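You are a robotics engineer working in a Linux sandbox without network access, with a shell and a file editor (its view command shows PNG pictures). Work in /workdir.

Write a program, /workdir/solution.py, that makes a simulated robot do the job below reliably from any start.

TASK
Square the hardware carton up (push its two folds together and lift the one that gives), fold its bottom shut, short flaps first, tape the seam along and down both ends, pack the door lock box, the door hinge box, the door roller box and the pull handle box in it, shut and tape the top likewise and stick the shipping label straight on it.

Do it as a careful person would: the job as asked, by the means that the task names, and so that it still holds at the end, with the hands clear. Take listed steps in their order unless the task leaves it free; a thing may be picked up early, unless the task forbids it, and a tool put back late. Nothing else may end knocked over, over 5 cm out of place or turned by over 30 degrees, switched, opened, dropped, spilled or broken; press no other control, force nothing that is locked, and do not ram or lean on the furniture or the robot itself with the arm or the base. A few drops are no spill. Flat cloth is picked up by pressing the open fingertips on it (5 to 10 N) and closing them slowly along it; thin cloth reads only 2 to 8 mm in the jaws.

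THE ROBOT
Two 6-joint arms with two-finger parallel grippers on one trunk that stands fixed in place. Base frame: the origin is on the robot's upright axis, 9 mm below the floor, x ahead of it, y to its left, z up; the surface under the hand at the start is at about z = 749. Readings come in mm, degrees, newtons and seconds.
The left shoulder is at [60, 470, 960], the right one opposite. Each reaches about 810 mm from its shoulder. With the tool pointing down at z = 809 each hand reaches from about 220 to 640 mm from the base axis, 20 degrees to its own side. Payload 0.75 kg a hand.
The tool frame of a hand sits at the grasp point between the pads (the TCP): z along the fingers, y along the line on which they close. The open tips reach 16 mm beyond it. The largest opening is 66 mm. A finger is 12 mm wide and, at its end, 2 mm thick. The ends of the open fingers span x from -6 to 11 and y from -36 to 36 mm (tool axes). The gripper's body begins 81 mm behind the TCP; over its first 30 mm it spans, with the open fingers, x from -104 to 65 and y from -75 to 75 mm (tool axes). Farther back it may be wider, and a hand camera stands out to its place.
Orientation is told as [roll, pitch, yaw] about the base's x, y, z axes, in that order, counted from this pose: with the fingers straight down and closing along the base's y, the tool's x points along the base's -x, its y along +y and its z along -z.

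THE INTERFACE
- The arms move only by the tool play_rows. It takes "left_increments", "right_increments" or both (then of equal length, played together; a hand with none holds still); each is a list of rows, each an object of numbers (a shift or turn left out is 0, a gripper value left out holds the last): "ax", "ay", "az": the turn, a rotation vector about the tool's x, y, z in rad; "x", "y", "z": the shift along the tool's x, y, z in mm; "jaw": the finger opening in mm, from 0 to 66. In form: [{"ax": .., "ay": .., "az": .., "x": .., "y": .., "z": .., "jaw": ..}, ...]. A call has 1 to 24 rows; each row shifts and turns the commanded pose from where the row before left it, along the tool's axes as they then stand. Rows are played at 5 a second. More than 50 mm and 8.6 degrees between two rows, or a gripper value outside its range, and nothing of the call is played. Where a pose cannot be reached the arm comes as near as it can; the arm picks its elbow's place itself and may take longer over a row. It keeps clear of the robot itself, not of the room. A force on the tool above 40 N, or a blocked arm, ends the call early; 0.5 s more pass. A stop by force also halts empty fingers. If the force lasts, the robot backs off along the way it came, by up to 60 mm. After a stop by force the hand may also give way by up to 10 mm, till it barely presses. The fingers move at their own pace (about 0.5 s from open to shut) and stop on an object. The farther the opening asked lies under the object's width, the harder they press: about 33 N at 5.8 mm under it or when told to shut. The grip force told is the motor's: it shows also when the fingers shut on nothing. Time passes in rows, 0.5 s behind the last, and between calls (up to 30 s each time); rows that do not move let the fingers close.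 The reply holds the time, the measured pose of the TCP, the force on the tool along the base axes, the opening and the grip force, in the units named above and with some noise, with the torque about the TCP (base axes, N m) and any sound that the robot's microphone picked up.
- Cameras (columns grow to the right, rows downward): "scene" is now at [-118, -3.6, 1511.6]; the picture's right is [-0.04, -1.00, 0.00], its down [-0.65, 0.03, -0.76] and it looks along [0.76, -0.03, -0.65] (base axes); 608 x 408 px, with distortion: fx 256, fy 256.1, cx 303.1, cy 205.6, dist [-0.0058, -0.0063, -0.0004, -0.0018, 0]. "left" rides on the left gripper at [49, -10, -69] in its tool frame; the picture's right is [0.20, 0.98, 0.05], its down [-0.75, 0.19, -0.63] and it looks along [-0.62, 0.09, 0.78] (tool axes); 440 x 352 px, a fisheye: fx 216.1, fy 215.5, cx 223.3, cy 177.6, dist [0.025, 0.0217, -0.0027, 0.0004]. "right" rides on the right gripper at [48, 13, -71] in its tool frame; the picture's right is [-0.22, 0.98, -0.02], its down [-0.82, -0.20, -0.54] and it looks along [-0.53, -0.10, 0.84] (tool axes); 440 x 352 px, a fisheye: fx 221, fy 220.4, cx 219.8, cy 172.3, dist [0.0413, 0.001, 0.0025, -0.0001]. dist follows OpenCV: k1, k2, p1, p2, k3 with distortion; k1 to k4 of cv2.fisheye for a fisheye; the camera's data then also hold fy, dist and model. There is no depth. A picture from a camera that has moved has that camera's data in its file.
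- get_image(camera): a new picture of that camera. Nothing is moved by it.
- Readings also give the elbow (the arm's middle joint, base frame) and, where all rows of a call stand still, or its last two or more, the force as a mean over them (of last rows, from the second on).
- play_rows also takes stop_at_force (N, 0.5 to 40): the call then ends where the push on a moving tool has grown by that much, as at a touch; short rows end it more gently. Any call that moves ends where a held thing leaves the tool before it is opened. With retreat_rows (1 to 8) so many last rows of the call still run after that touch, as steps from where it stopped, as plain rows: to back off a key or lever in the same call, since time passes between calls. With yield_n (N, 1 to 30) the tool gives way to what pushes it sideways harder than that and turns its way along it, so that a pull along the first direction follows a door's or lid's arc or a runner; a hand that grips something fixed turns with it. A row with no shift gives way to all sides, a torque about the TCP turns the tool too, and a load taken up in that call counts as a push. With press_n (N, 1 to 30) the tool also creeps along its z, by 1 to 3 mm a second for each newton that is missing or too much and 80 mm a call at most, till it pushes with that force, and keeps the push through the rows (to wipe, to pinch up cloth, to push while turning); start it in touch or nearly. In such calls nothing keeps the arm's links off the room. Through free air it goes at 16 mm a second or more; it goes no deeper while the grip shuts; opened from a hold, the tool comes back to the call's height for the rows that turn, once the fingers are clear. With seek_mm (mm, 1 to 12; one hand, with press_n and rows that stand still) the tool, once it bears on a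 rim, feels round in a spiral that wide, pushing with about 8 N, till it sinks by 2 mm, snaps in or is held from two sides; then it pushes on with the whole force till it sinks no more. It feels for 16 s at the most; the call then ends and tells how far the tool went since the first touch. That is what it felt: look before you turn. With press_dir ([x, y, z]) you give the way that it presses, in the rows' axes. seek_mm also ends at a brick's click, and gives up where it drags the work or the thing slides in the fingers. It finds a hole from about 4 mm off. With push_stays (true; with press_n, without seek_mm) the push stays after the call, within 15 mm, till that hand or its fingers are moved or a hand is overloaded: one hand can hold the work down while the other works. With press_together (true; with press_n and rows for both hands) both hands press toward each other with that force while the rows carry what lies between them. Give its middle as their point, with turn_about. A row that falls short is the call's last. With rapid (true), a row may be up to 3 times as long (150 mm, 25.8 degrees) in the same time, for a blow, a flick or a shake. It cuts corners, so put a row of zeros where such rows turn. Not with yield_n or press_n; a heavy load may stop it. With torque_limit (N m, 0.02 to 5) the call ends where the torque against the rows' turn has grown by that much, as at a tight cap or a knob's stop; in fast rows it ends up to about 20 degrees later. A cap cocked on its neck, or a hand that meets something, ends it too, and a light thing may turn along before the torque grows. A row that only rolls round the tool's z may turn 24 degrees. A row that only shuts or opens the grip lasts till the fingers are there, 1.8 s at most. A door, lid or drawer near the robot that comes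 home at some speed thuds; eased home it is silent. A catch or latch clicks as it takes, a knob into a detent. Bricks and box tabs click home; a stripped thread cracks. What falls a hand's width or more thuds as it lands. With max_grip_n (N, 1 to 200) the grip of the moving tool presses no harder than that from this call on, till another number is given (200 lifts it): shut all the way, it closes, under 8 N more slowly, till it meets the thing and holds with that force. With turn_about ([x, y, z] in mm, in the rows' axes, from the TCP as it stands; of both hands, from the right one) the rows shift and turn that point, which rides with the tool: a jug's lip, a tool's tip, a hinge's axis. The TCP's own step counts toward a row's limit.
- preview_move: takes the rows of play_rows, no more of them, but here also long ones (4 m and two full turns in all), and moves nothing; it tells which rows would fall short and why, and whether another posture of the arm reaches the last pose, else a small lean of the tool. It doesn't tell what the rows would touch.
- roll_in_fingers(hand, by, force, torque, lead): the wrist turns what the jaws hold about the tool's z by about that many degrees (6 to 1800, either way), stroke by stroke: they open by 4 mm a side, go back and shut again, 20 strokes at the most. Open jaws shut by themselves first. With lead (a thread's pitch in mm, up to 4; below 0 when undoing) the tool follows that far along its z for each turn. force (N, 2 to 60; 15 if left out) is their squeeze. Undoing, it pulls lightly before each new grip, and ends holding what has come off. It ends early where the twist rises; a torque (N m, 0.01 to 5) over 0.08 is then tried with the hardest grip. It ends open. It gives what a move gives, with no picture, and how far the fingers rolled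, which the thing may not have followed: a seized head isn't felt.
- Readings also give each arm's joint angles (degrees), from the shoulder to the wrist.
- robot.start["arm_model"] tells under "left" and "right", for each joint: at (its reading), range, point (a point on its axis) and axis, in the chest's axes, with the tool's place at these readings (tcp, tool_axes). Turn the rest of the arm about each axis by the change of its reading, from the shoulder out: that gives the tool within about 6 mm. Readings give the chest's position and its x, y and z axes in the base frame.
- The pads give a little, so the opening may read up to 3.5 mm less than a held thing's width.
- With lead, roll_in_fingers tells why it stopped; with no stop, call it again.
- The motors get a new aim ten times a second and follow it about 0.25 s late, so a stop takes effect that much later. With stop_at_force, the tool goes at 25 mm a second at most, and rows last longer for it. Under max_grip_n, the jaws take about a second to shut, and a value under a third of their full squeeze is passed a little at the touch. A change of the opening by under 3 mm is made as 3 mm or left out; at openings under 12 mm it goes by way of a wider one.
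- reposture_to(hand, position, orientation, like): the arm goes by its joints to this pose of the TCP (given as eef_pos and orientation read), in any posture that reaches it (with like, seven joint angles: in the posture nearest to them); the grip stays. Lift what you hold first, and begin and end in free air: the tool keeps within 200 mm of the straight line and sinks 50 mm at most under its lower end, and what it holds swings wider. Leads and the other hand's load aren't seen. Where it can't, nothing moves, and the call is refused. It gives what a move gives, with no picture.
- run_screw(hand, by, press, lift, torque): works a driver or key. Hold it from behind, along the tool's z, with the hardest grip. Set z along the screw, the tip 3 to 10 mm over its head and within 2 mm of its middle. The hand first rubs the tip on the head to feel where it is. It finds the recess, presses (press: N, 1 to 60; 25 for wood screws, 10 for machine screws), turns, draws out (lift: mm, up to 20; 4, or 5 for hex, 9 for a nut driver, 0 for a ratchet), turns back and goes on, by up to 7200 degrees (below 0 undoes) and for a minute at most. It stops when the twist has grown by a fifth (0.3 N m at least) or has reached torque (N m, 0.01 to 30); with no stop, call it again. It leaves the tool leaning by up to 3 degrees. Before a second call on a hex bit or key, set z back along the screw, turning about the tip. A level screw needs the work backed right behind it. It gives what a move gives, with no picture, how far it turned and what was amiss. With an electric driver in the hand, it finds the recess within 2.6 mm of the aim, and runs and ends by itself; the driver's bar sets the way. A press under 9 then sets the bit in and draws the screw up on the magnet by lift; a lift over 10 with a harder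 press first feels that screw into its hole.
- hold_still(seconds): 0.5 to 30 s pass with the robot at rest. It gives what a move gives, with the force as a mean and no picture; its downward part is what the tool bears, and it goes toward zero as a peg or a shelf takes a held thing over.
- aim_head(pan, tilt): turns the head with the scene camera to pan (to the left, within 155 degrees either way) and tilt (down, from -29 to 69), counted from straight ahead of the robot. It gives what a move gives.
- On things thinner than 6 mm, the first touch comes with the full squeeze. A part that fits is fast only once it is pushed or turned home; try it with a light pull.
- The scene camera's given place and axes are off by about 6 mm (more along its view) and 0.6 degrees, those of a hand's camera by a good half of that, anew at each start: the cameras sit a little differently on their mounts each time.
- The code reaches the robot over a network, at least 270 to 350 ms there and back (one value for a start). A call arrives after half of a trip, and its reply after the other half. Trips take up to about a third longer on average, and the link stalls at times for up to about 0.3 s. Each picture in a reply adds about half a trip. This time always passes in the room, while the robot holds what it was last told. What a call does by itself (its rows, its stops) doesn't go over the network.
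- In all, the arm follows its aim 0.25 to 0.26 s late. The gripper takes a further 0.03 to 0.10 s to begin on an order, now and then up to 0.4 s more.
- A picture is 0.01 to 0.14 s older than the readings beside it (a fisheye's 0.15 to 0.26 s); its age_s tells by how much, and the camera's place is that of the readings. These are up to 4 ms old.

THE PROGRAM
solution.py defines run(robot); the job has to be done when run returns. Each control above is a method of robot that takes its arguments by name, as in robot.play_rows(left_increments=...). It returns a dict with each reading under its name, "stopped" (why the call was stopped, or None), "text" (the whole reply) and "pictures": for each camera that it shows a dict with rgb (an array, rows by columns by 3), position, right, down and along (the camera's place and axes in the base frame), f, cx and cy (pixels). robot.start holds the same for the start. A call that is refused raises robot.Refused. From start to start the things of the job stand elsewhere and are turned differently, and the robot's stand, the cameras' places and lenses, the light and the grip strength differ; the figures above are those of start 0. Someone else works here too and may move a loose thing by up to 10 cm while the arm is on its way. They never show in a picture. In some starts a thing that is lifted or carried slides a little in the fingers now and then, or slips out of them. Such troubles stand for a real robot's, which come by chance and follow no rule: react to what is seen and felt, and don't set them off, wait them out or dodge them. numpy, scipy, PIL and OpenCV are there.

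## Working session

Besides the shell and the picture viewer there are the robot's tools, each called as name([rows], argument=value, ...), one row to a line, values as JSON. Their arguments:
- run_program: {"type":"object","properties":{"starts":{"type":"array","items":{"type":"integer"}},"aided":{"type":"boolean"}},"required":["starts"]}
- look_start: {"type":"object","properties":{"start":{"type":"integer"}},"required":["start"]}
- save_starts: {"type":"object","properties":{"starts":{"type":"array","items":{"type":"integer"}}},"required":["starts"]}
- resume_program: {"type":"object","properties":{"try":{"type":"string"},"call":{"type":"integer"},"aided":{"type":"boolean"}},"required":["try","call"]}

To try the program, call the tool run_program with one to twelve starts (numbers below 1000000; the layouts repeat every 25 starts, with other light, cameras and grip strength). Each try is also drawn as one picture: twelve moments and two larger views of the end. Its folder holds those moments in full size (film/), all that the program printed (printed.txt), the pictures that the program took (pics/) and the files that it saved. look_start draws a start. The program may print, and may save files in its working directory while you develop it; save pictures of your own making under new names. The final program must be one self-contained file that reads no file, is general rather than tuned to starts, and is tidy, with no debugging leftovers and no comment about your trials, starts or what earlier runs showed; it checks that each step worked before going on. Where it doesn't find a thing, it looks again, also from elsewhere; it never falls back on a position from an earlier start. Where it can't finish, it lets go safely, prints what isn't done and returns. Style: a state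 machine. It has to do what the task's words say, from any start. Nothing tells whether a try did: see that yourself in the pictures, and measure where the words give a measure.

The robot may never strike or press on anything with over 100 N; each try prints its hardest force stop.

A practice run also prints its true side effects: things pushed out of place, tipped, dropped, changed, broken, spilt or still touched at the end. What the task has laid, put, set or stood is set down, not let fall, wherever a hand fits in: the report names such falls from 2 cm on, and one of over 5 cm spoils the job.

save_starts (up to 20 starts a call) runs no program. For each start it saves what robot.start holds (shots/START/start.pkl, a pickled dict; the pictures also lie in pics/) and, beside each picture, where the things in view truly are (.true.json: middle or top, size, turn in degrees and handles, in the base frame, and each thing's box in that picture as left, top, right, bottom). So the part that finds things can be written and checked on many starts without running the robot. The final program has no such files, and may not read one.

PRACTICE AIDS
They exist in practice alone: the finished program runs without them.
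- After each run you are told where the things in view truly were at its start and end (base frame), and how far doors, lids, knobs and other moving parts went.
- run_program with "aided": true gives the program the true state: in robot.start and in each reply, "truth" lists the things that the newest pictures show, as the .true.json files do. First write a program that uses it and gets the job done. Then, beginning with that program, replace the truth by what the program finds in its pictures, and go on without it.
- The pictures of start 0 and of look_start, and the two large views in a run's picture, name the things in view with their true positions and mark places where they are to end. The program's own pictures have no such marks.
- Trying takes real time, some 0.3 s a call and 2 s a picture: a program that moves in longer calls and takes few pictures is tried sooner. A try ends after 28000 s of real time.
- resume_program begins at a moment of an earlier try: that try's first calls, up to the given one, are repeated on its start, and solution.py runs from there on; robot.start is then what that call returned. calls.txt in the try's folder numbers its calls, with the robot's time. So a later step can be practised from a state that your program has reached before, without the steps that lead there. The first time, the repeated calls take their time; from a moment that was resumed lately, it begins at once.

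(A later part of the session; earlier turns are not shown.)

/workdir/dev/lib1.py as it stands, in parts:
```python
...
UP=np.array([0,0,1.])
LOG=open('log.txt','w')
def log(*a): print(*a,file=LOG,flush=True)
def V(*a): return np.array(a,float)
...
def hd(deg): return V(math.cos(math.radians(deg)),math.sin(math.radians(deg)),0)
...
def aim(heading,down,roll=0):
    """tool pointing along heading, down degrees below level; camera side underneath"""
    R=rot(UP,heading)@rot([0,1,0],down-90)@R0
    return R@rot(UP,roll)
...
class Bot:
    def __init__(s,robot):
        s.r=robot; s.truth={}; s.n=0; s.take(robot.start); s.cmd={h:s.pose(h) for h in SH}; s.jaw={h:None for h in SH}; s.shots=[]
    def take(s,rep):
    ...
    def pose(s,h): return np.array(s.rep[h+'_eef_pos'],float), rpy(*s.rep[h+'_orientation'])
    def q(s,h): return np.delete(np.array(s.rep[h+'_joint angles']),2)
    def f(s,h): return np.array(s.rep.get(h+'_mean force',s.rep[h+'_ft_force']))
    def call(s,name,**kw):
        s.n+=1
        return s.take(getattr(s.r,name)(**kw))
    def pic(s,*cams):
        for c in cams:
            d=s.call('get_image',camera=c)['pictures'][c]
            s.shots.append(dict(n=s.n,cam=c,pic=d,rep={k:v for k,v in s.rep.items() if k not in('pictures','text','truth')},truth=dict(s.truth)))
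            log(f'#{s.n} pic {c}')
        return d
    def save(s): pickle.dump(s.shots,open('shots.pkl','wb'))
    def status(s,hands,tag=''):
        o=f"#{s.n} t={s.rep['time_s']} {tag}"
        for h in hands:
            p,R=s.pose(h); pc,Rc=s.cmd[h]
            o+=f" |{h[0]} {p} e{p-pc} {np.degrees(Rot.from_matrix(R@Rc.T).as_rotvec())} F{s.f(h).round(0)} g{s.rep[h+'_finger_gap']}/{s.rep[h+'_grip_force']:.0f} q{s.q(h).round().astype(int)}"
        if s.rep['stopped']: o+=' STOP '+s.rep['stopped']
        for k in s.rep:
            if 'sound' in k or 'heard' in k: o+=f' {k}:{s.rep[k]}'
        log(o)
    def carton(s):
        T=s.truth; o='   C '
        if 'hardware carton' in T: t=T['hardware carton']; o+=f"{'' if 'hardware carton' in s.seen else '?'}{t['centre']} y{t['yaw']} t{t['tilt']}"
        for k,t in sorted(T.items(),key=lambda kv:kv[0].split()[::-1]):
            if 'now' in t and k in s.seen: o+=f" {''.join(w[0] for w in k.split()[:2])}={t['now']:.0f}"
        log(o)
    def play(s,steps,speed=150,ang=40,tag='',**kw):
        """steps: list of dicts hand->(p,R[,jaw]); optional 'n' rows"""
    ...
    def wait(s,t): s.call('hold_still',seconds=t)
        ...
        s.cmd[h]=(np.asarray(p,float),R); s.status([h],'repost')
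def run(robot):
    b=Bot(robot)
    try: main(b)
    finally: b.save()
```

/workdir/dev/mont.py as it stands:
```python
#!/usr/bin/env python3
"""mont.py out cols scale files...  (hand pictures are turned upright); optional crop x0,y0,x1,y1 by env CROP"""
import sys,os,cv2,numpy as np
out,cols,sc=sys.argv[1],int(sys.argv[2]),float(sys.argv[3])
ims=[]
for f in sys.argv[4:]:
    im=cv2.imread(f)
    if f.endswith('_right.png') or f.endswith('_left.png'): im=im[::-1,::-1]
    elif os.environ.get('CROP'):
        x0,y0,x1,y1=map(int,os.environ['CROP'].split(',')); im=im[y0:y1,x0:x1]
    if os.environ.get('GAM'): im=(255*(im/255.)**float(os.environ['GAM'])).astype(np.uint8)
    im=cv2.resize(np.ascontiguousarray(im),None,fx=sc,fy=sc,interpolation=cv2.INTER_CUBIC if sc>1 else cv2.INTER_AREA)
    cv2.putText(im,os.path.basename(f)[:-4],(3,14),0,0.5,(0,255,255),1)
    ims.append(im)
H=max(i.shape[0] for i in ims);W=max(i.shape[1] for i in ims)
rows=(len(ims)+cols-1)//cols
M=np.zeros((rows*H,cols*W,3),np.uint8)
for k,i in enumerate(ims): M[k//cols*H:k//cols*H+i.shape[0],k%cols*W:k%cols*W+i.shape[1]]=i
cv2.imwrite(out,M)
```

run_program(starts=[0], aided=true)

```text
start 0: the program ran to its end; ended at 69 s after 44 calls; force stops 0; side effects: none; picture: runs/004_start0/film.png
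truly, at the start (base frame, mm): hardware carton middle [376.0, 124.0, 751.0], turned -56.0 degrees; door lock box middle [589.0, 417.0, 767.0], turned 0.0 degrees; hardware carton inside top [339.0, 99.0, 827.0], turned -56.0 degrees; door hinge box middle [386.0, 393.0, 764.0], turned -174.0 degrees; door roller box middle [343.0, 304.0, 768.0], turned -27.0 degrees; pull handle box middle [615.0, 177.0, 763.0], turned 74.0 degrees; shipping label middle [466.0, -204.0, 824.0], turned -78.0 degrees; hardware carton back bottom flap middle [385.0, -50.0, 760.0], turned to 0.0 degrees (shut 90.0, open 0.0); hardware carton back wall middle [459.0, -1.0, 760.0], turned to 178.0 degrees (shut 90.0, open 0.0); hardware carton front bottom flap middle [302.0, 75.0, 751.0], turned to 0.0 degrees (shut 90.0, open 0.0); hardware carton left bottom flap middle [289.0, 102.0, 757.0], turned to 0.0 degrees (shut 90.0, open 0.0); hardware carton left wall middle [359.0, 149.0, 757.0], turned to 2.0 degrees (shut 90.0, open 0.0); label feeder middle [491.0, -199.0, 786.0], turned -78.0 degrees; hardware carton back top flap middle [533.0, 48.0, 760.0], turned to 0.0 degrees (shut 90.0, open 0.0); hardware carton left top flap middle [430.0, 196.0, 757.0], turned to 0.0 degrees (shut 90.0, open 0.0); hardware carton front top flap middle [450.0, 173.0, 751.0], turned to 0.0 degrees (shut 90.0, open 0.0)
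truly, at the end (base frame, mm): hardware carton middle [376.0, 124.0, 751.0], turned -56.0 degrees; door lock box middle [589.0, 417.0, 767.0], turned 0.0 degrees; hardware carton inside top [339.0, 99.0, 827.0], turned -56.0 degrees; door hinge box middle [386.0, 393.0, 764.0], turned -174.0 degrees; door roller box middle [343.0, 304.0, 768.0], turned -27.0 degrees; pull handle box middle [615.0, 177.0, 763.0], turned 74.0 degrees; shipping label middle [466.0, -204.0, 824.0], turned -78.0 degrees; hardware carton left wall middle [359.0, 149.0, 757.0], turned to 2.0 degrees (shut 90.0, open 0.0); hardware carton left top flap middle [430.0, 196.0, 757.0], turned to 0.0 degrees (shut 90.0, open 0.0); hardware carton front top flap middle [450.0, 173.0, 751.0], turned to 0.0 degrees (shut 90.0, open 0.0); hardware carton left bottom flap middle [289.0, 102.0, 757.0], turned to 0.0 degrees (shut 90.0, open 0.0); hardware carton front bottom flap middle [302.0, 75.0, 751.0], turned to 0.0 degrees (shut 90.0, open 0.0); hardware carton back wall middle [459.0, -1.0, 760.0], turned to 178.0 degrees (shut 90.0, open 0.0); hardware carton back top flap middle [533.0, 48.0, 760.0], turned to 0.0 degrees (shut 90.0, open 0.0); hardware carton right wall middle [476.0, -26.0, 753.0], turned to 2.0 degrees (shut 90.0, open 0.0); hardware carton back bottom flap middle [385.0, -50.0, 760.0], turned to 0.0 degrees (shut 90.0, open 0.0)
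truly, parts that move: hardware carton back bottom flap turns from 90 (shut) to 0 (open) degrees: 0 at the start, 0 to 0 on the way, 0 at the end; hardware carton back wall turns from 90 (shut) to 0 (open) degrees: 178 at the start, 178 to 178 on the way, 178 at the end; hardware carton front bottom flap turns from 90 (shut) to 0 (open) degrees: 0 at the start, 0 to 0 on the way, 0 at the end; hardware carton left bottom flap turns from 90 (shut) to 0 (open) degrees: 0 at the start, 0 to 0 on the way, 0 at the end; hardware carton left wall turns from 90 (shut) to 0 (open) degrees: 2 at the start, 2 to 2 on the way, 2 at the end; hardware carton back top flap turns from 90 (shut) to 0 (open) degrees: 0 at the start, 0 to 0 on the way, 0 at the end; hardware carton left top flap turns from 90 (shut) to 0 (open) degrees: 0 at the start, 0 to 0 on the way, 0 at the end; hardware carton front top flap turns from 90 (shut) to 0 (open) degrees: 0 at the start, 0 to 0 on the way, 0 at the end
```

```bash
cd /workdir; d=$(ls -d runs/* | tail -1); ls $d $d/pics | grep -v json | tr '\n' ' '; cat $d/log.txt; GAM=0.7 dev/mont.py v/a.png 3 1.3 $(ls $d/pics/*right.png | tail -n +2)
```

```text
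runs/004_start0: calls.txt film film.png log.txt pics printed.txt shots.pkl solution.py  runs/004_start0/pics: 000_left.png 000_right.png 000_scene.png 004_right.png 006_right.png 009_right.png 011_right.png 015_right.png 044_right.png 047_right.png 050_right.png 053_right.png 055_scene.png [ 0.   0.3 -0. ] [-0.1  0.   0. ] [array([ 23.7,  -4.2, 103.4,  -0. ,  81.9,  23.6]), array([  23.7,   -4.2,  103.4,  180. ,  -81.9, -156.4])]
[ 0.3  0.2 -0. ] [ 0.  0. -0.] [array([56.5, 37.3, 54.3,  0. , 89.7, 56. ]), array([  56.5,   37.3,   54.3, -180. ,  -89.7, -124. ])]
#1 t=2.7  |r [ 400.8 -297.8  998. ] e[ 0.8  2.2 -2. ] [ 0.1  0.4 -0.3] F[9. 5. 1.] g65.9/0 q[27  6 95  0 80 27]
#2 t=5.3  |r [ 597.4 -393.9  846. ] e[-2.6  6.1 -4. ] [ 1.   0.5 -0.3] F[-19.  -2.  -0.] g65.9/0 q[  7  64  26   3 105   8]
#3 pic right
#4 t=6.8  |r [ 615.6 -393.8  822. ] e[ -4.4   6.2 -18. ] [ 1.   2.2 -0.3] F[24.  2. -3.] g65.9/0 q[ 7 64 29  2 96  7]
#5 pic right
#6 t=10.6  |r [ 587.6 -399.   826.3] e[ -2.4   1.  -13.7] [1.  1.5 0.2] F[17.  0. -3.] g65.9/0 q[ 7 45 65  1 71 96]
#7 pic right
#8 t=12.7  |r [ 579.  -437.6  828.9] e[-1.   2.4 -6.1] [ 0.9  0.4 -0. ] F[ 6. -0.  0.] g65.9/0 q[-6 44 71 27 71 74]
#9 pic right
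#10 t=16.4  |r [ 577.7 -398.   837.3] e[ -2.3   2.  -12.7] [ 1.2  1.6 -0.8] F[15.  2. -2.] g65.9/0 q[ 7 42 68  2 71  8]
#11 t=19.3  |r [ 579.  -398.6  831.1] e[-1.   1.4 -3.9] [ 1.2  0.5 -0.7] F[8. 1. 0.] g65.9/0 q[  7  42  69   1  69 -72]
#12 pic right
#13 t=22.5  |r [ 403.7 -300.7  996.7] e[ 3.7 -0.7 -3.3] [0.9 0.7 0.3] F[9. 4. 2.] g65.9/0 q[26  6 95  1 80 25]
#14 t=24.2  |r [ 402.8 -299.8  906. ] e[2.8 0.2 6. ] [ 1.1 -0.4 -0.1] F[ 2. -1.  4.] g65.9/0 q[ 26  10 107   1  62  26]
#15 t=27.0  |r [ 402.3 -299.7  904.7] e[2.3 0.3 4.7] [ 1.1 -0.4 -0.1] F[ 2. -0.  4.] g65.9/0 q[ 26  11 107   1  62  26]
#16 t=28.6  |r [ 398.2 -301.6  990.3] e[-1.8 -1.6 -9.7] [0.4 1.2 0.1] F[ 1. -0. -4.] g65.9/0 q[26  5 97  1 79 26]
#17 t=31.5  |r [ 398.3 -301.5  991.4] e[-1.7 -1.5 -8.6] [0.4 1.2 0.1] F[ 0. -1. -5.] g65.9/0 q[26  5 96  1 79 26]
#18 t=33.1  |r [ 398.1 -301.3 1092.6] e[-1.9 -1.3 -7.4] [0.5 1.  0.2] F[-3. -1. -5.] g65.9/0 q[26  4 78  1 98 26]
#19 t=34.7  |r [ 399.9 -300.6 1003.7] e[-0.1 -0.6  3.7] [ 1.1 -0.2 -0.1] F[2. 1. 4.] g65.9/0 q[26  4 96  1 80 26]
#20 t=36.3  |r [ 497.1 -300.5  999.9] e[-2.9 -0.5 -0.1] [ 0.8  0.4 -0.1] F[-12.  -4.  -3.] g65.9/0 q[21 22 70  1 87 21]
#21 t=38.0  |r [ 402.5 -300.5  998.1] e[ 2.5 -0.5 -1.9] [0.7 0.6 0.1] F[9. 4. 2.] g65.9/0 q[26  6 95  1 80 26]
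#22 t=39.1  |r [ 402.  -300.7  997.7] e[ 2.  -0.7 -2.3] [0.7 0.7 0.1] F[10.  4.  2.] g65.9/0 q[26  6 95  1 80 26]
#23 t=40.1  |r [ 402.  -300.7  997.7] e[ 2.  -0.7 -4.3] [0.7 0.7 0.1] F[ 8.  3. -0.] g65.9/0 q[26  6 95  1 80 26]
#24 t=41.1  |r [ 401.  -301.2  998. ] e[ 1.  -1.2 -6. ] [0.6 0.9 0.1] F[ 6.  2. -2.] g65.9/0 q[26  5 95  1 80 26]
#25 t=42.2  |r [ 399.8 -301.8  998.3] e[-0.2 -1.8 -7.7] [0.4 1.2 0.1] F[ 2. -0. -4.] g65.9/0 q[26  5 95  1 80 26]
#26 t=43.3  |r [ 399.3 -301.8  999.2] e[-0.7 -1.8 -8.8] [0.4 1.3 0.1] F[ 2. -1. -4.] g65.9/0 q[26  5 95  1 81 26]
#27 t=44.3  |r [ 398.8 -302.1 1001.8] e[-1.2 -2.1 -8.2] [0.4 1.3 0.1] F[ 1. -1. -5.] g65.9/0 q[26  5 95  1 81 26]
#28 t=45.3  |r [ 398.8 -302.1 1001.8] e[-1.2 -2.1 -8.2] [0.4 1.3 0.1] F[ 1. -1. -5.] g65.9/0 q[26  5 95  1 81 26]
#29 t=46.3  |r [ 399.3 -301.9 1002. ] e[-0.7 -1.9 -6. ] [0.5 1.1 0.1] F[ 5.  2. -2.] g65.9/0 q[26  5 95  1 81 26]
#30 t=47.4  |r [ 400.6 -301.5 1001.9] e[ 0.6 -1.5 -4.1] [ 0.6  0.8 -0. ] F[8. 2. 1.] g65.9/0 q[26  5 95  1 80 26]
#31 t=48.4  |r [ 401.1 -300.9 1001.4] e[ 1.1 -0.9 -2.6] [ 0.7  0.6 -0. ] F[9. 3. 2.] g65.9/0 q[26  5 95  1 80 26]
#32 t=49.5  |r [ 401.8 -300.9 1000.8] e[ 1.8 -0.9 -1.2] [ 0.8  0.5 -0. ] F[8. 4. 3.] g65.9/0 q[26  5 95  1 80 26]
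#33 t=50.5  |r [ 400.9 -301.   998.7] e[ 0.9 -1.  -1.3] [ 0.8  0.4 -0. ] F[8. 3. 2.] g65.9/0 q[26  5 95  1 80 26]
#34 t=53.9  |l [400.5 133.6 898.7] e[ 0.5  3.6 -1.3] [0.5 0.1 0.1] F[-6.  7.  0.] g0.0/26 q[45 29 80  0 72 45] |r [ 398.9 -105.2 1001.6] e[-1.1 -5.2  1.6] [ 0.4  0.3 -0.6] F[-8. -5. -0.] g65.9/0 q[ 31  12 103  64  52 -95]
#35 pic right
#36 t=57.6  |l [401.1 132.9 899.4] e[ 1.1  2.9 -0.6] [0.5 0.1 0.6] F[-7.  7. -1.] g0.0/26 q[ 45  29  80   0  72 -44]
#37 pic right
#38 t=59.5  |l [401.2 132.8 899.5] e[ 1.2  2.8 -0.5] [0.5 0.  0.5] F[-7.  7. -0.] g65.9/0 q[ 45  29  80   0  72 -45]
#40 pic right
#41 t=66.7  |l [402.2 131.9 899.7] e[ 2.2  1.9 -0.3] [ 0.2 -0.2 -0.5] F[-1.  2.  1.] g0.0/26 q[ 45  29  80   0  72 134]
#42 pic right
12.1, 0.0, 102.7, 64.5, 51.5, -95.5]
right_elbow: [163.9, -407.9, 1241.1]
chest position: [-0.1, 0.0, 959.9]
chest axes: [[1.0, 0.0, 0.0], [0.0, 1.0, 0.0], [0.0, 0.0, 1.0]]
head pan, tilt: [0.0, 54.9]
#44 pic scene
```

View /workdir/v/a.png

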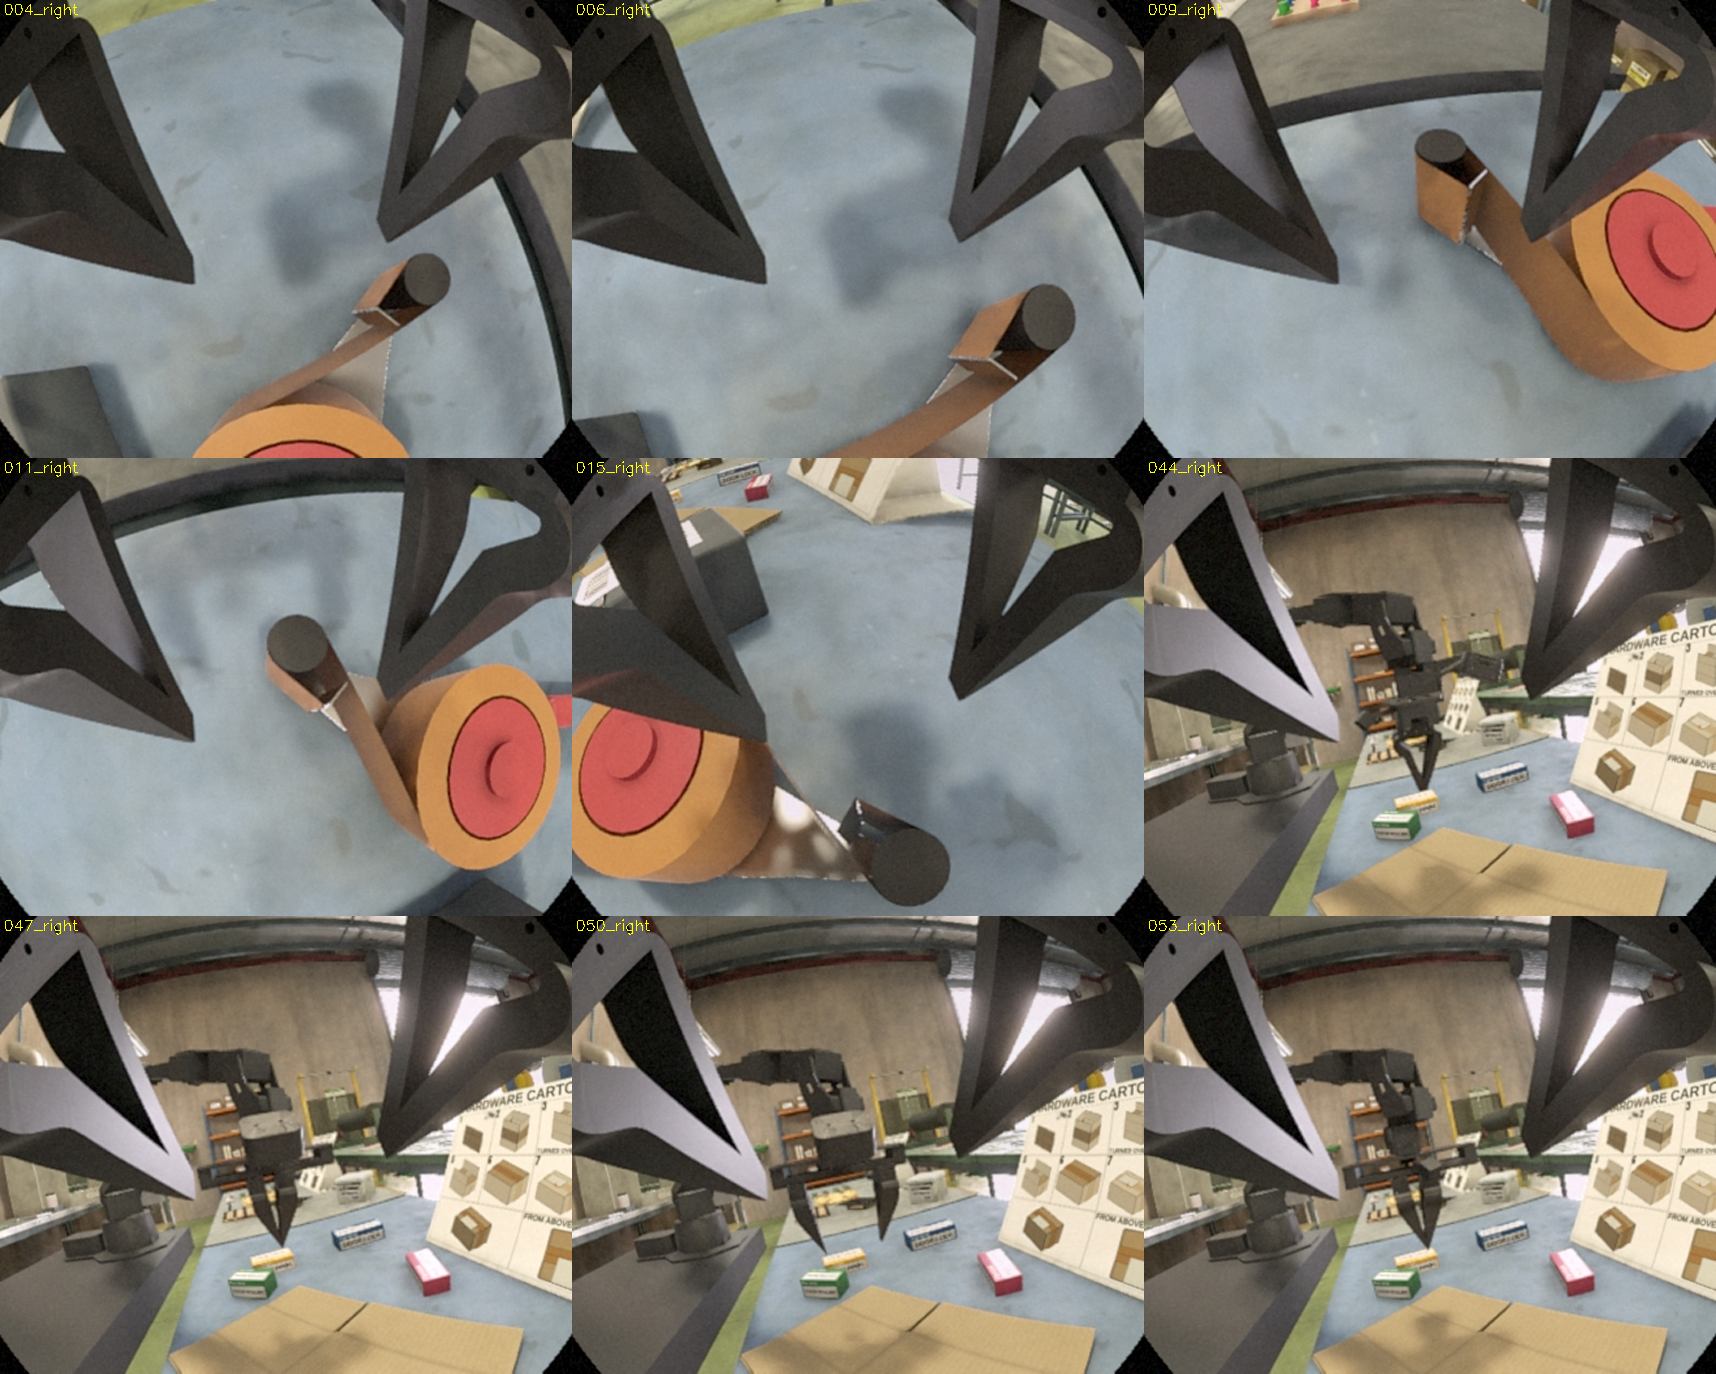

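```bash
cd /workdir; cat > dev/e3.py <<'EOF'
def main(b):
    b.call('aim_head',pan=0,tilt=50)
    b.play([{'left':([350,380,1000],aim(-60,60)),'right':([350,-420,1000],aim(60,60))}])
    b.pic('scene'); b.carton()
    t=b.truth['hardware carton']; c=V(*t['centre']); T=t['foot_top_z'][0]; c[2]=T; yaw=t['yaw']; X=hd(yaw)
    RL=aim(yaw,45); RR=aim(yaw+180,45)
    def tip(p,R): return (p-16*R[:,2],R)
    b.play([{'left':tip(c-X*130+UP*60,RL),'right':tip(c+X*285+UP*60,RR)}])
    for z in (20,10,4,-2,-8):
        b.play([{'left':tip(c-X*130+UP*z,RL),'right':tip(c+X*285+UP*z,RR)}])
    b.pic('left','right')
    b.play([{'left':tip(c-X*108+UP*-4,RL),'right':tip(c+X*255+UP*-4,RR)}],speed=40);b.carton()
    b.play([{'left':tip(c-X*104+UP*-4,RL),'right':tip(c+X*242+UP*-4,RR)}],speed=40);b.carton()
    b.pic('left','right');b.pic('scene')
    for a in (6,12,20,30,45,60,75,90):
        r=138
        b.play([{'right':tip(c+X*(105+r*math.cos(math.radians(a)))+UP*(r*math.sin(math.radians(a))),RR)}],speed=60);b.carton()
        if a in(30,60,90): b.pic('scene')
    b.wait(3); b.carton()
    for a in (80,70,60,50,40):
        r=138
        b.play([{'right':tip(c+X*(105+r*math.cos(math.radians(a)))+UP*(r*math.sin(math.radians(a))),RR)}],speed=60);b.carton()
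    b.pic('scene')
EOF
cat dev/lib1.py dev/e3.py > solution.py
cat > dev/last.sh <<'EOF'
#!/bin/bash
# last.sh [cols scale] : log and montage of the newest run
cd /workdir; d=$(ls -d runs/* | tail -1); echo $d $(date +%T); cat $d/log.txt | cut -c1-${W:-260}; grep -A20 Traceback $d/printed.txt | tail -5
CROP=${CROP:-150,80,460,310} dev/mont.py v/a.png ${1:-4} ${2:-1.2} $(ls $d/pics/*${CAM:-}.png | grep -v /000_)
EOF
chmod +x dev/last.sh
```

```text
(no output)
```

run_program(starts=[7], aided=true)

```text
start 7: the program ran to its end; ended at 46 s after 34 calls; force stops 2, the hardest at 42 N; side effects: the hand isn't clear of hp carton; picture: runs/005_start7/film.png
truly, at the start (base frame, mm): hardware carton middle [399.0, 17.0, 751.0], turned -87.0 degrees; door lock box middle [693.0, 240.0, 769.0], turned 177.0 degrees; hardware carton inside top [354.0, 15.0, 828.0], turned -87.0 degrees; door hinge box middle [576.0, 241.0, 765.0], turned 81.0 degrees; door roller box middle [345.0, 280.0, 770.0], turned -104.0 degrees; pull handle box middle [482.0, 303.0, 764.0], turned 116.0 degrees; shipping label middle [639.0, -331.0, 825.0], turned -88.0 degrees; hardware carton back bottom flap middle [317.0, -136.0, 760.0], turned to 0.0 degrees (shut 90.0, open 0.0); hardware carton front bottom flap middle [310.0, 13.0, 751.0], turned to 0.0 degrees (shut 90.0, open 0.0); hardware carton left bottom flap middle [312.0, 44.0, 758.0], turned to 0.0 degrees (shut 90.0, open 0.0); hardware carton left wall middle [397.0, 48.0, 758.0], turned to 2.0 degrees (shut 90.0, open 0.0); hardware carton back wall middle [406.0, -132.0, 760.0], turned to 178.0 degrees (shut 90.0, open 0.0); hardware carton left top flap middle [482.0, 52.0, 758.0],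 turned to 0.0 degrees (shut 90.0, open 0.0); hardware carton back top flap middle [494.0, -128.0, 760.0], turned to 0.0 degrees (shut 90.0, open 0.0); hardware carton front top flap middle [487.0, 22.0, 751.0], turned to 0.0 degrees (shut 90.0, open 0.0)
truly, at the end (base frame, mm): hardware carton middle [401.0, 24.0, 751.0], turned -89.0 degrees; door lock box middle [693.0, 240.0, 769.0], turned 177.0 degrees; hardware carton inside top [357.0, 24.0, 828.0], turned -89.0 degrees; door hinge box middle [576.0, 241.0, 765.0], turned 81.0 degrees; door roller box middle [344.0, 280.0, 770.0], turned -105.0 degrees; pull handle box middle [482.0, 303.0, 764.0], turned 116.0 degrees; shipping label middle [639.0, -331.0, 825.0], turned -88.0 degrees; hardware carton left wall middle [401.0, 54.0, 758.0], turned to 2.0 degrees (shut 90.0, open 0.0); hardware carton right wall middle [404.0, -156.0, 754.0], turned to 2.0 degrees (shut 90.0, open 0.0); hardware carton left top flap middle [486.0, 56.0, 758.0], turned to 0.0 degrees (shut 90.0, open 0.0); hardware carton left bottom flap middle [316.0, 53.0, 758.0], turned to 0.0 degrees (shut 90.0, open 0.0); hardware carton back wall middle [404.0, -126.0, 760.0], turned to 178.0 degrees (shut 90.0, open 0.0); hardware carton right top flap middle [489.0, -154.0, 754.0], turned to -0.0 degrees (shut 90.0, open 0.0); hardware carton back top flap middle [492.0, -124.0, 760.0], turned to 0.0 degrees (shut 90.0, open 0.0); hardware carton right bottom flap middle [319.0, -157.0, 754.0], turned to -0.0 degrees (shut 90.0, open 0.0); hardware carton front top flap middle [490.0, 26.0, 751.0], turned to 0.0 degrees (shut 90.0, open 0.0)
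truly, parts that move: hardware carton back bottom flap turns from 90 (shut) to 0 (open) degrees: 0 at the start, 0 to 0 on the way, 0 at the end; hardware carton front bottom flap turns from 90 (shut) to 0 (open) degrees: 0 at the start, 0 to 0 on the way, 0 at the end; hardware carton left bottom flap turns from 90 (shut) to 0 (open) degrees: 0 at the start, 0 to 0 on the way, 0 at the end; hardware carton left wall turns from 90 (shut) to 0 (open) degrees: 2 at the start, 2 to 2 on the way, 2 at the end; hardware carton back wall turns from 90 (shut) to 0 (open) degrees: 178 at the start, 178 to 178 on the way, 178 at the end; hardware carton left top flap turns from 90 (shut) to 0 (open) degrees: 0 at the start, 0 to 0 on the way, 0 at the end; hardware carton back top flap turns from 90 (shut) to 0 (open) degrees: 0 at the start, 0 to 0 on the way, 0 at the end; hardware carton front top flap turns from 90 (shut) to 0 (open) degrees: 0 at the start, 0 to 0 on the way, 0 at the end
```

```bash
cd /workdir; dev/last.sh 4 0.95
```

```text
runs/005_start7 21:46:45
#2 t=4.9  |l [ 350.3  378.1 1002.1] e[ 0.3 -1.9  2.1] [-0.4 -0.1  0.1] F[ 4. -1.  2.] g65.9/0 q[  1 -20 127  30  60 -71] |r [ 350.8 -418.2 1001.4] e[0.8 1.8 1.4] [ 0.9 -0.2 -0.2] F[0. 1. 3.] g65.9/0 q[ -9 -20 127  32  64 -80]
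#3 pic scene
   C [399.0, 17.0, 751.0] y-87.0 t0 bb=0 fb=0 lb=0 bt=0 lt=0 bw=178 lw=2
#4 t=8.3  |l [390.  160.1 821.6] e[-1.6  2.   0.3] [0.3 0.3 0.5] F[-6.  3.  4.] g65.9/0 q[  28   26  117   77   38 -124] |r [ 410.4 -275.6  823.2] e[-4.1  3.3  1.9] [ 0.5  0.6 -0.2] F[-8. -1.  4.] g65.9/0 q[   8   26  118   63   53 -131]
#5 t=9.6  |l [390.6 159.5 783.8] e[-1.   1.4  2.5] [0.2 0.3 0.4] F[-5.  4.  5.] g65.9/0 q[  28   32  117   85   37 -133] |r [ 410.3 -275.   784.1] e[-4.2  3.9  2.8] [0.8 0.7 0.1] F[-7. -1.  5.] g65.9/0 q[   8   32  117   67   51 -138]
#6 t=10.7  |l [391.5 159.1 774.1] e[-0.1  1.   2.8] [0.1 0.3 0.6] F[-6.  5.  5.] g65.9/0 q[  28   34  116   87   37 -135] |r [ 409.9 -274.8  773.6] e[-4.6  4.1  2.3] [0.9 0.7 0.3] F[-6. -1.  4.] g65.9/0 q[   8   34  117   68   51 -140]
#7 t=11.9  |l [394.  157.2 772.4] e[ 2.4 -0.9  7.1] [-0.2 -0.3  0.7] F[-5.  3. 11.] g65.9/0 q[  28   34  116   88   37 -136] |r [ 409.8 -274.9  767.7] e[-4.7  4.   2.4] [0.9 0.7 0.2] F[-7. -1.  4.] g65.9/0 q[   8   35  117   69   50 -141]
#8 t=12.9  |l [395.5 156.7 767.9] e[ 3.9 -1.4  8.6] [-0.4 -0.6  0.6] F[-6.  5. 11.] g65.9/0 q[  28   35  116   89   37 -138] |r [ 410.9 -274.9  764.6] e[-3.6  4.   5.3] [1.  0.3 0.3] F[-9. -4. 10.] g65.4/0 q[   8   36  116   69   50 -142]
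#9 t=14.0  |l [396.  157.1 767.7] e[ 4.4 -1.  14.4] [-1.1 -0.6  0.5] F[-11.  12.  21.] g65.8/0 q[  28   36  116   90   38 -139] |r [ 411.4 -275.4  763.7] e[-3.1  3.5 10.4] [1.6 0.  0.5] F[-13.  -7.  21.] g64.6/0 q[   8   36  116   70   50 -144]
#10 pic left
#11 pic right
#12 t=16.7  |l [400.6 153.4 768.1] e[ 7.8 17.2 10.8] [-1.1 -0.7  1. ] F[ 4. -3. -0.] g65.9/0 q[  28   36  115   90   37 -138] |r [ 416.2 -271.   764.8] e[  3.3 -22.1   7.5] [ 1.5  0.3 -1.3] F[2. 1. 0.] g65.9/0 q[   8   36  116   71   50 -142] STOP stopped in r
   C [399.0, 17.0, 751.0] y-87.0 t0 lb=0 rb=-0 bt=0 ft=0 lt=0 rt=-0 bw=178 lw=2 rw=2
#13 t=18.9  |l [403.3 151.3 768.1] e[10.3 19.1 10.8] [-0.4 -0.3  2. ] F[0. 2. 2.] g65.3/0 q[  28   36  114   89   36 -136] |r [ 423.8 -263.7  764.4] e[ 11.5 -27.7   7.1] [ 0.5 -0.2 -3.2] F[ 2.  2. -1.] g65.9/0 q[  10   36  115   72   47 -140] STOP stopped in r
   C [399.0, 17.0, 751.0] y-87.0 t0 lb=0 rb=-0 bt=0 ft=0 lt=0 rt=-0 bw=178 lw=2 rw=2
#14 pic left
#15 pic right
#16 pic scene
#17 t=21.9  |r [ 408.9 -240.5  768.3] e[-3.4 -4.3 -7.4] [-0.4  1.  -0. ] F[ 1. -2. -6.] g65.9/0 q[  14   35  115   70   47 -137]
   C [401.0, 24.0, 751.0] y-89.0 t0 lb=0 rb=-0 bt=0 ft=0 lt=0 rt=-0 bw=178 lw=2 rw=2
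#18 t=23.1  |r [ 411.  -238.   782.8] e[-1.2 -4.  -7.2] [-0.5  0.7 -0.2] F[ 4.  0. -7.] g65.9/0 q[  14   33  115   69   48 -134]
   C [401.0, 24.0, 751.0] y-89.0 t0 lb=0 rb=-0 bt=0 ft=0 lt=0 rt=-0 bw=178 lw=2 rw=2
#19 t=24.4  |r [ 410.9 -233.2  801.3] e[-1.  -4.5 -7.2] [-0.5  0.8 -0.2] F[ 3.  0. -6.] g65.9/0 q[  15   30  115   67   48 -130]
   C [401.0, 24.0, 751.0] y-89.0 t0 lb=0 rb=-0 bt=0 ft=0 lt=0 rt=-0 bw=178 lw=2 rw=2
#20 t=25.9  |r [ 407.6 -224.3  821.2] e[-3.7 -5.8 -9.1] [-0.7  1.1 -0.2] F[-1. -0. -6.] g65.9/0 q[  17   27  115   65   49 -126]
   C [401.0, 24.0, 751.0] y-89.0 t0 lb=0 rb=-0 bt=0 ft=0 lt=0 rt=-0 bw=178 lw=2 rw=2
#21 pic scene
#22 t=28.1  |r [ 406.1 -202.9  847.5] e[ -4.1  -6.3 -11.4] [-0.8  1.2 -0.1] F[-1. -1. -5.] g65.9/0 q[  20   24  114   62   49 -118]
   C [401.0, 24.0, 751.0] y-89.0 t0 lb=0 rb=-0 bt=0 ft=0 lt=0 rt=-0 bw=178 lw=2 rw=2
#23 t=29.7  |r [ 402.9 -175.   868.5] e[ -5.8  -6.9 -12.3] [-1.   1.4  0.1] F[-1. -0. -6.] g65.9/0 q[  24   22  111   61   49 -111]
   C [401.0, 24.0, 751.0] y-89.0 t0 lb=0 rb=-0 bt=0 ft=0 lt=0 rt=-0 bw=178 lw=2 rw=2
#24 pic scene
#25 t=31.8  |r [ 403.7 -140.9  885.3] e[-3.3 -6.1 -9.3] [-1.   1.   0.2] F[-3. -3. -4.] g65.9/0 q[  28   22  107   59   48 -104]
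   C [401.0, 24.0, 751.0] y-89.0 t0 fb=0 lb=0 bt=0 ft=0 lt=0 rt=-0 bw=178 lw=2 rw=2
#26 t=33.5  |r [ 403.8 -106.4  896.1] e[-1.3 -7.2 -3.2] [-0.7  0.2  0.1] F[-8. -5.  1.] g65.9/0 q[ 32  23 102  58  46 -99]
   C [401.0, 24.0, 751.0] y-89.0 t0 bb=0 fb=0 lb=0 bt=0 ft=0 lt=0 bw=178 lw=2 rw=2
#27 pic scene
   C [401.0, 24.0, 751.0] y-89.0 t0 bb=0 fb=0 lb=0 bt=0 ft=0 lt=0 bw=178 lw=2 rw=2
#29 t=39.5  |r [ 406.6 -124.7  888.7] e[ 0.3 -1.6 -8.5] [-1.1  0.6  0.2] F[ 8.  6. -3.] g65.9/0 q[  30   23  104   58   47 -102]
   C [401.0, 24.0, 751.0] y-89.0 t0 fb=0 lb=0 bt=0 ft=0 lt=0 rt=-0 bw=178 lw=2 rw=2
#30 t=40.9  |r [ 407.5 -147.7  882.7] e[-0.1 -1.4 -8.3] [-1.   0.6  0.3] F[ 8.  6. -3.] g65.9/0 q[  27   22  107   59   48 -106]
   C [401.0, 24.0, 751.0] y-89.0 t0 fb=0 lb=0 bt=0 ft=0 lt=0 rt=-0 bw=178 lw=2 rw=2
#31 t=42.4  |r [ 408.3 -168.5  873.6] e[-0.4 -0.4 -7.2] [-0.9  0.6  0.3] F[ 8.  4. -3.] g65.9/0 q[  24   22  109   60   49 -110]
   C [401.0, 24.0, 751.0] y-89.0 t0 fb=0 lb=0 bt=0 ft=0 lt=0 rt=-0 bw=178 lw=2 rw=2
#32 t=43.9  |r [ 410.2 -188.1  865.9] e[ 0.5 -0.4 -1.1] [-0.6 -0.1  0.2] F[ 4.  3. -1.] g65.9/0 q[  22   22  111   61   49 -115]
   C [401.0, 24.0, 751.0] y-89.0 t0 fb=0 lb=0 bt=0 ft=0 lt=0 rt=-0 bw=178 lw=2 rw=2
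#33 t=45.3  |r [ 412.2 -204.5  852.8] e[1.6 0.2 2.8] [-0.4 -0.5  0.4] F[1. 1. 4.] g65.9/0 q[  19   23  113   63   49 -120]
   C [401.0, 24.0, 751.0] y-89.0 t0 lb=0 rb=-0 bt=0 ft=0 lt=0 rt=-0 bw=178 lw=2 rw=2
#34 pic scene
```

View /workdir/v/a.png

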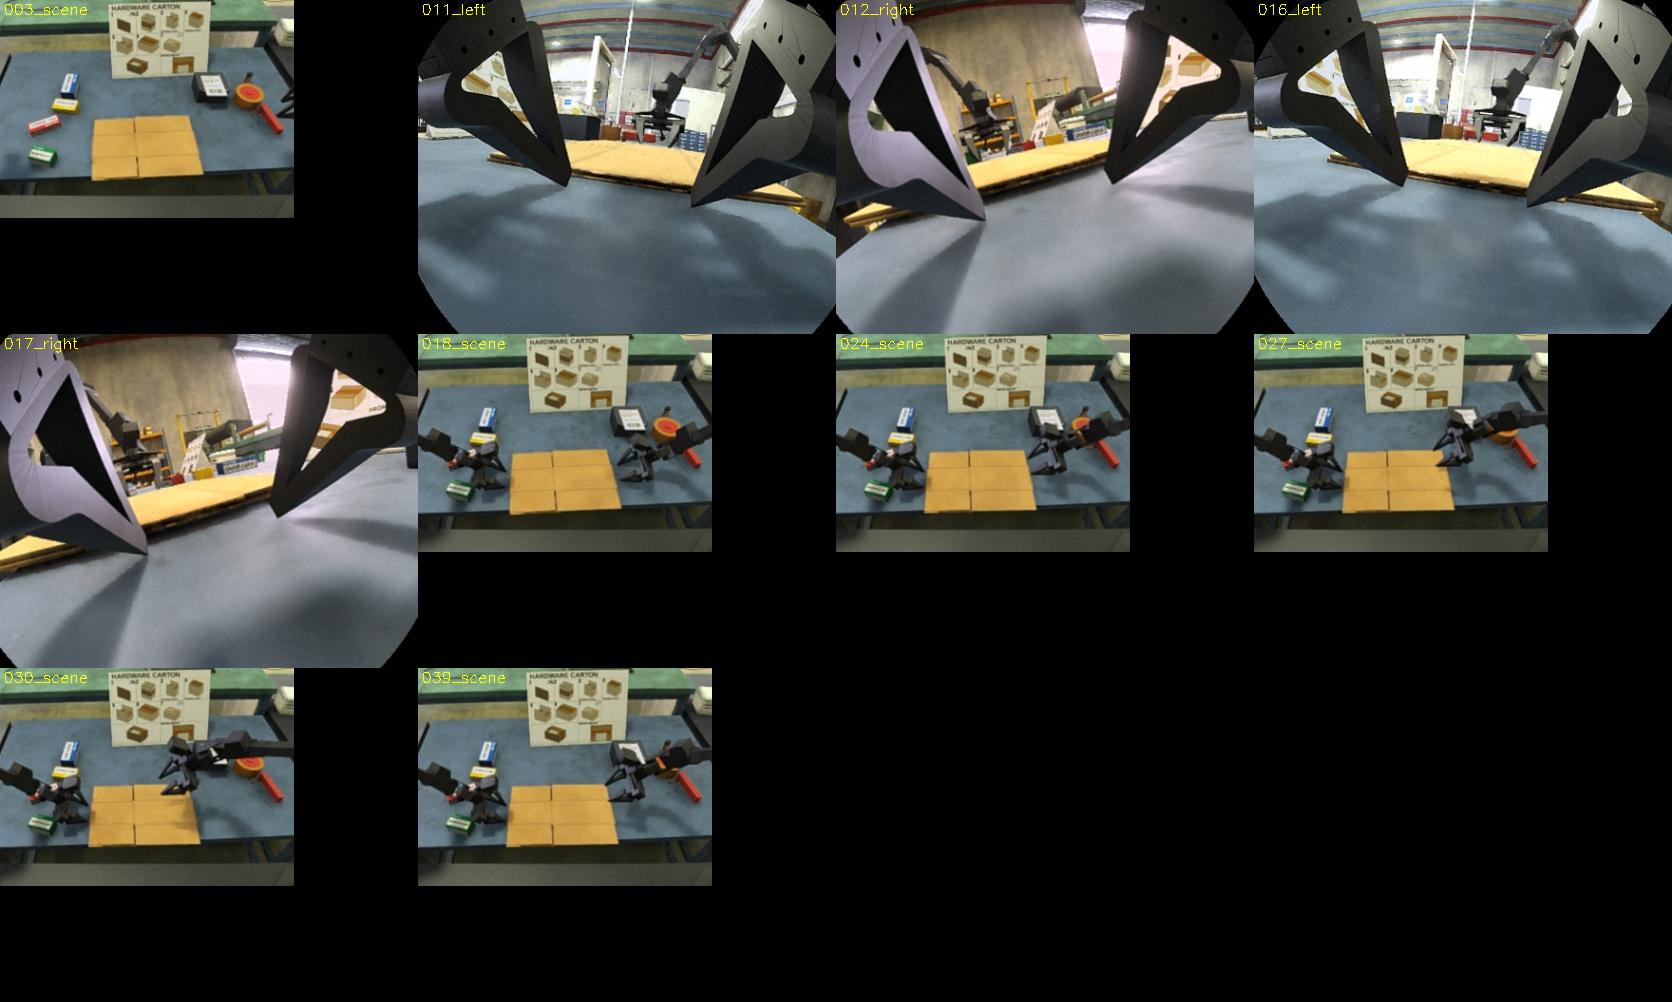

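```bash
cd /workdir; python3 - <<'EOF'
s=open('dev/lib1.py').read()
a=s.index("    def status("); b=s.index("    def carton(")
s=s[:a]+'''    def status(s,hands,tag=''):
        I=lambda v:','.join(str(int(round(x))) for x in v)
        o=f"#{s.n} {tag}"
        for h in hands:
            p,R=s.pose(h); pc,Rc=s.cmd[h]
            o+=f" |{h[0]} {I(p)} e{I(p-pc)} F{I(s.f(h))} g{s.rep[h+'_finger_gap']:.1f}"
            s.hist.append(dict(h=h,cmd=s.cmd[h],pose=(p,R),q=s.q(h),f=s.f(h),tq=s.rep[h+'_ft_torque'],stop=s.rep['stopped'],n=s.n))
        if s.rep['stopped']: o+=' STOP '+s.rep['stopped']
        for k in s.rep:
            if not k.startswith(('left','right','chest','head')) and k not in('stopped','text','time_s','truth','pictures','arm_model'): o+=f' {k}:{s.rep[k]}'
        log(o)
'''+s[b:]
s=s.replace("s.shots=[]","s.shots=[]; s.hist=[]").replace("pickle.dump(s.shots,open('shots.pkl','wb'))","pickle.dump(s.shots,open('shots.pkl','wb')); pickle.dump(s.hist,open('hist.pkl','wb'))")
s=s.replace("def log(*a): print(*a,file=LOG,flush=True)","def log(*a): print('\\n',*a,file=LOG,flush=True,end='')")
s=s.replace("""{t['now']:.0f}"
        log(o)""","""{t['now']+0.01:.0f}" if abs(t['now'])>1 else ''
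        print(o,file=LOG,end='',flush=True)""").replace("{t['centre']} y{t['yaw']} t{t['tilt']}","{','.join(str(int(v)) for v in t['centre'])} y{t['yaw']:.0f} t{t['tilt']:.0f}")
s=s.replace("log(f'#{s.n} pic {c}')","print(f' [pic{s.n}{c[0]}]',file=LOG,end='')")
s=s.replace("def run(robot)","def tip(p,R,jaw=None): return (p-16*R[:,2],R,jaw)\ndef cs(a): return math.cos(math.radians(a))\ndef sn(a): return math.sin(math.radians(a))\ndef run(robot)")
open('dev/lib1.py','w').write(s)
EOF
cat > dev/e3.py <<'EOF'
def main(b):
    b.call('aim_head',pan=0,tilt=50)
    b.play([{'left':([350,380,1000],aim(-60,60)),'right':([350,-420,1000],aim(60,60))}])
    b.carton()
    t=b.truth['hardware carton']; c=V(*t['centre']); T=t['foot_top_z'][0]; c[2]=T; yaw=t['yaw']; X=hd(yaw)
    RL=aim(yaw,50); RR=aim(yaw+180,45)
    b.play([{'left':tip(c-X*130+UP*60,RL),'right':tip(c+X*285+UP*60,RR)}])
    b.play([{'left':tip(c-X*130+UP*6,RL),'right':tip(c+X*285+UP*3,RR)}])
    b.play([{'left':tip(c-X*106+UP*6,RL),'right':tip(c+X*255+UP*3,RR)}],speed=40);b.carton()
    b.play([{'left':tip(c-X*101+UP*6,RL),'right':tip(c+X*245+UP*3,RR)}],speed=40);b.carton()
    b.pic('left','right')
    for a in (6,12,20,30,45,60,75,90):
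        r=138
        b.play([{'right':tip(c+X*(105+r*cs(a))+UP*(r*sn(a)),RR)}],speed=60);b.carton()
        if a in(30,60,90): b.pic('scene')
    b.wait(3); b.carton()
    for a in (80,70,60,40):
        b.play([{'right':tip(c+X*(105+r*cs(a))+UP*(r*sn(a)),RR)}],speed=60);b.carton()
    b.pic('scene')
EOF
cat dev/lib1.py dev/e3.py > solution.py
```

```text
(no output)
```

run_program(starts=[7], aided=true)

```text
start 7: the program ran to its end; ended at 37 s after 25 calls; force stops 0; side effects: hp carton left is still touched; picture: runs/006_start7/film.png
truly, at the start (base frame, mm): hardware carton middle [399.0, 17.0, 751.0], turned -87.0 degrees; door lock box middle [693.0, 240.0, 769.0], turned 177.0 degrees; hardware carton inside top [354.0, 15.0, 828.0], turned -87.0 degrees; door hinge box middle [576.0, 241.0, 765.0], turned 81.0 degrees; door roller box middle [345.0, 280.0, 770.0], turned -104.0 degrees; pull handle box middle [482.0, 303.0, 764.0], turned 116.0 degrees; shipping label middle [639.0, -331.0, 825.0], turned -88.0 degrees; hardware carton back bottom flap middle [317.0, -136.0, 760.0], turned to 0.0 degrees (shut 90.0, open 0.0); hardware carton front bottom flap middle [310.0, 13.0, 751.0], turned to 0.0 degrees (shut 90.0, open 0.0); hardware carton left bottom flap middle [312.0, 44.0, 758.0], turned to 0.0 degrees (shut 90.0, open 0.0); hardware carton left wall middle [397.0, 48.0, 758.0], turned to 2.0 degrees (shut 90.0, open 0.0); hardware carton back wall middle [406.0, -132.0, 760.0], turned to 178.0 degrees (shut 90.0, open 0.0); hardware carton left top flap middle [482.0, 52.0, 758.0], turned to 0.0 degrees (shut 90.0, open 0.0); hardware carton back top flap middle [494.0, -128.0, 760.0], turned to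 0.0 degrees (shut 90.0, open 0.0); hardware carton front top flap middle [487.0, 22.0, 751.0], turned to 0.0 degrees (shut 90.0, open 0.0)
truly, at the end (base frame, mm): hardware carton middle [401.0, 15.0, 751.0], turned -87.0 degrees; door lock box middle [693.0, 240.0, 769.0], turned 177.0 degrees; hardware carton inside top [357.0, 12.0, 828.0], turned -87.0 degrees; door hinge box middle [576.0, 241.0, 765.0], turned 81.0 degrees; door roller box middle [345.0, 280.0, 770.0], turned -104.0 degrees; pull handle box middle [482.0, 303.0, 764.0], turned 116.0 degrees; shipping label middle [639.0, -331.0, 825.0], turned -88.0 degrees; hardware carton left wall middle [400.0, 45.0, 758.0], turned to 2.0 degrees (shut 90.0, open 0.0); hardware carton right wall middle [411.0, -165.0, 754.0], turned to 2.0 degrees (shut 90.0, open 0.0); hardware carton left bottom flap middle [315.0, 40.0, 758.0], turned to 0.0 degrees (shut 90.0, open 0.0); hardware carton back wall middle [409.0, -135.0, 760.0], turned to 178.0 degrees (shut 90.0, open 0.0); hardware carton left top flap middle [485.0, 49.0, 758.0], turned to 0.0 degrees (shut 90.0, open 0.0); hardware carton right top flap middle [495.0, -161.0, 754.0], turned to -0.0 degrees (shut 90.0, open 0.0); hardware carton right bottom flap middle [326.0, -169.0, 754.0], turned to -0.0 degrees (shut 90.0, open 0.0); hardware carton front bottom flap middle [313.0, 10.0, 751.0], turned to 0.0 degrees (shut 90.0, open 0.0); hardware carton back top flap middle [498.0, -130.0, 760.0], turned to 0.0 degrees (shut 90.0, open 0.0)
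truly, parts that move: hardware carton back bottom flap turns from 90 (shut) to 0 (open) degrees: 0 at the start, 0 to 0 on the way, 0 at the end; hardware carton front bottom flap turns from 90 (shut) to 0 (open) degrees: 0 at the start, 0 to 0 on the way, 0 at the end; hardware carton left bottom flap turns from 90 (shut) to 0 (open) degrees: 0 at the start, 0 to 0 on the way, 0 at the end; hardware carton left wall turns from 90 (shut) to 0 (open) degrees: 2 at the start, 2 to 2 on the way, 2 at the end; hardware carton back wall turns from 90 (shut) to 0 (open) degrees: 178 at the start, 178 to 178 on the way, 178 at the end; hardware carton left top flap turns from 90 (shut) to 0 (open) degrees: 0 at the start, 0 to 0 on the way, 0 at the end; hardware carton back top flap turns from 90 (shut) to 0 (open) degrees: 0 at the start, 0 to 0 on the way, 0 at the end; hardware carton front top flap turns from 90 (shut) to 0 (open) degrees: 0 at the start, 0 to 0 on the way, 0 at the end
```

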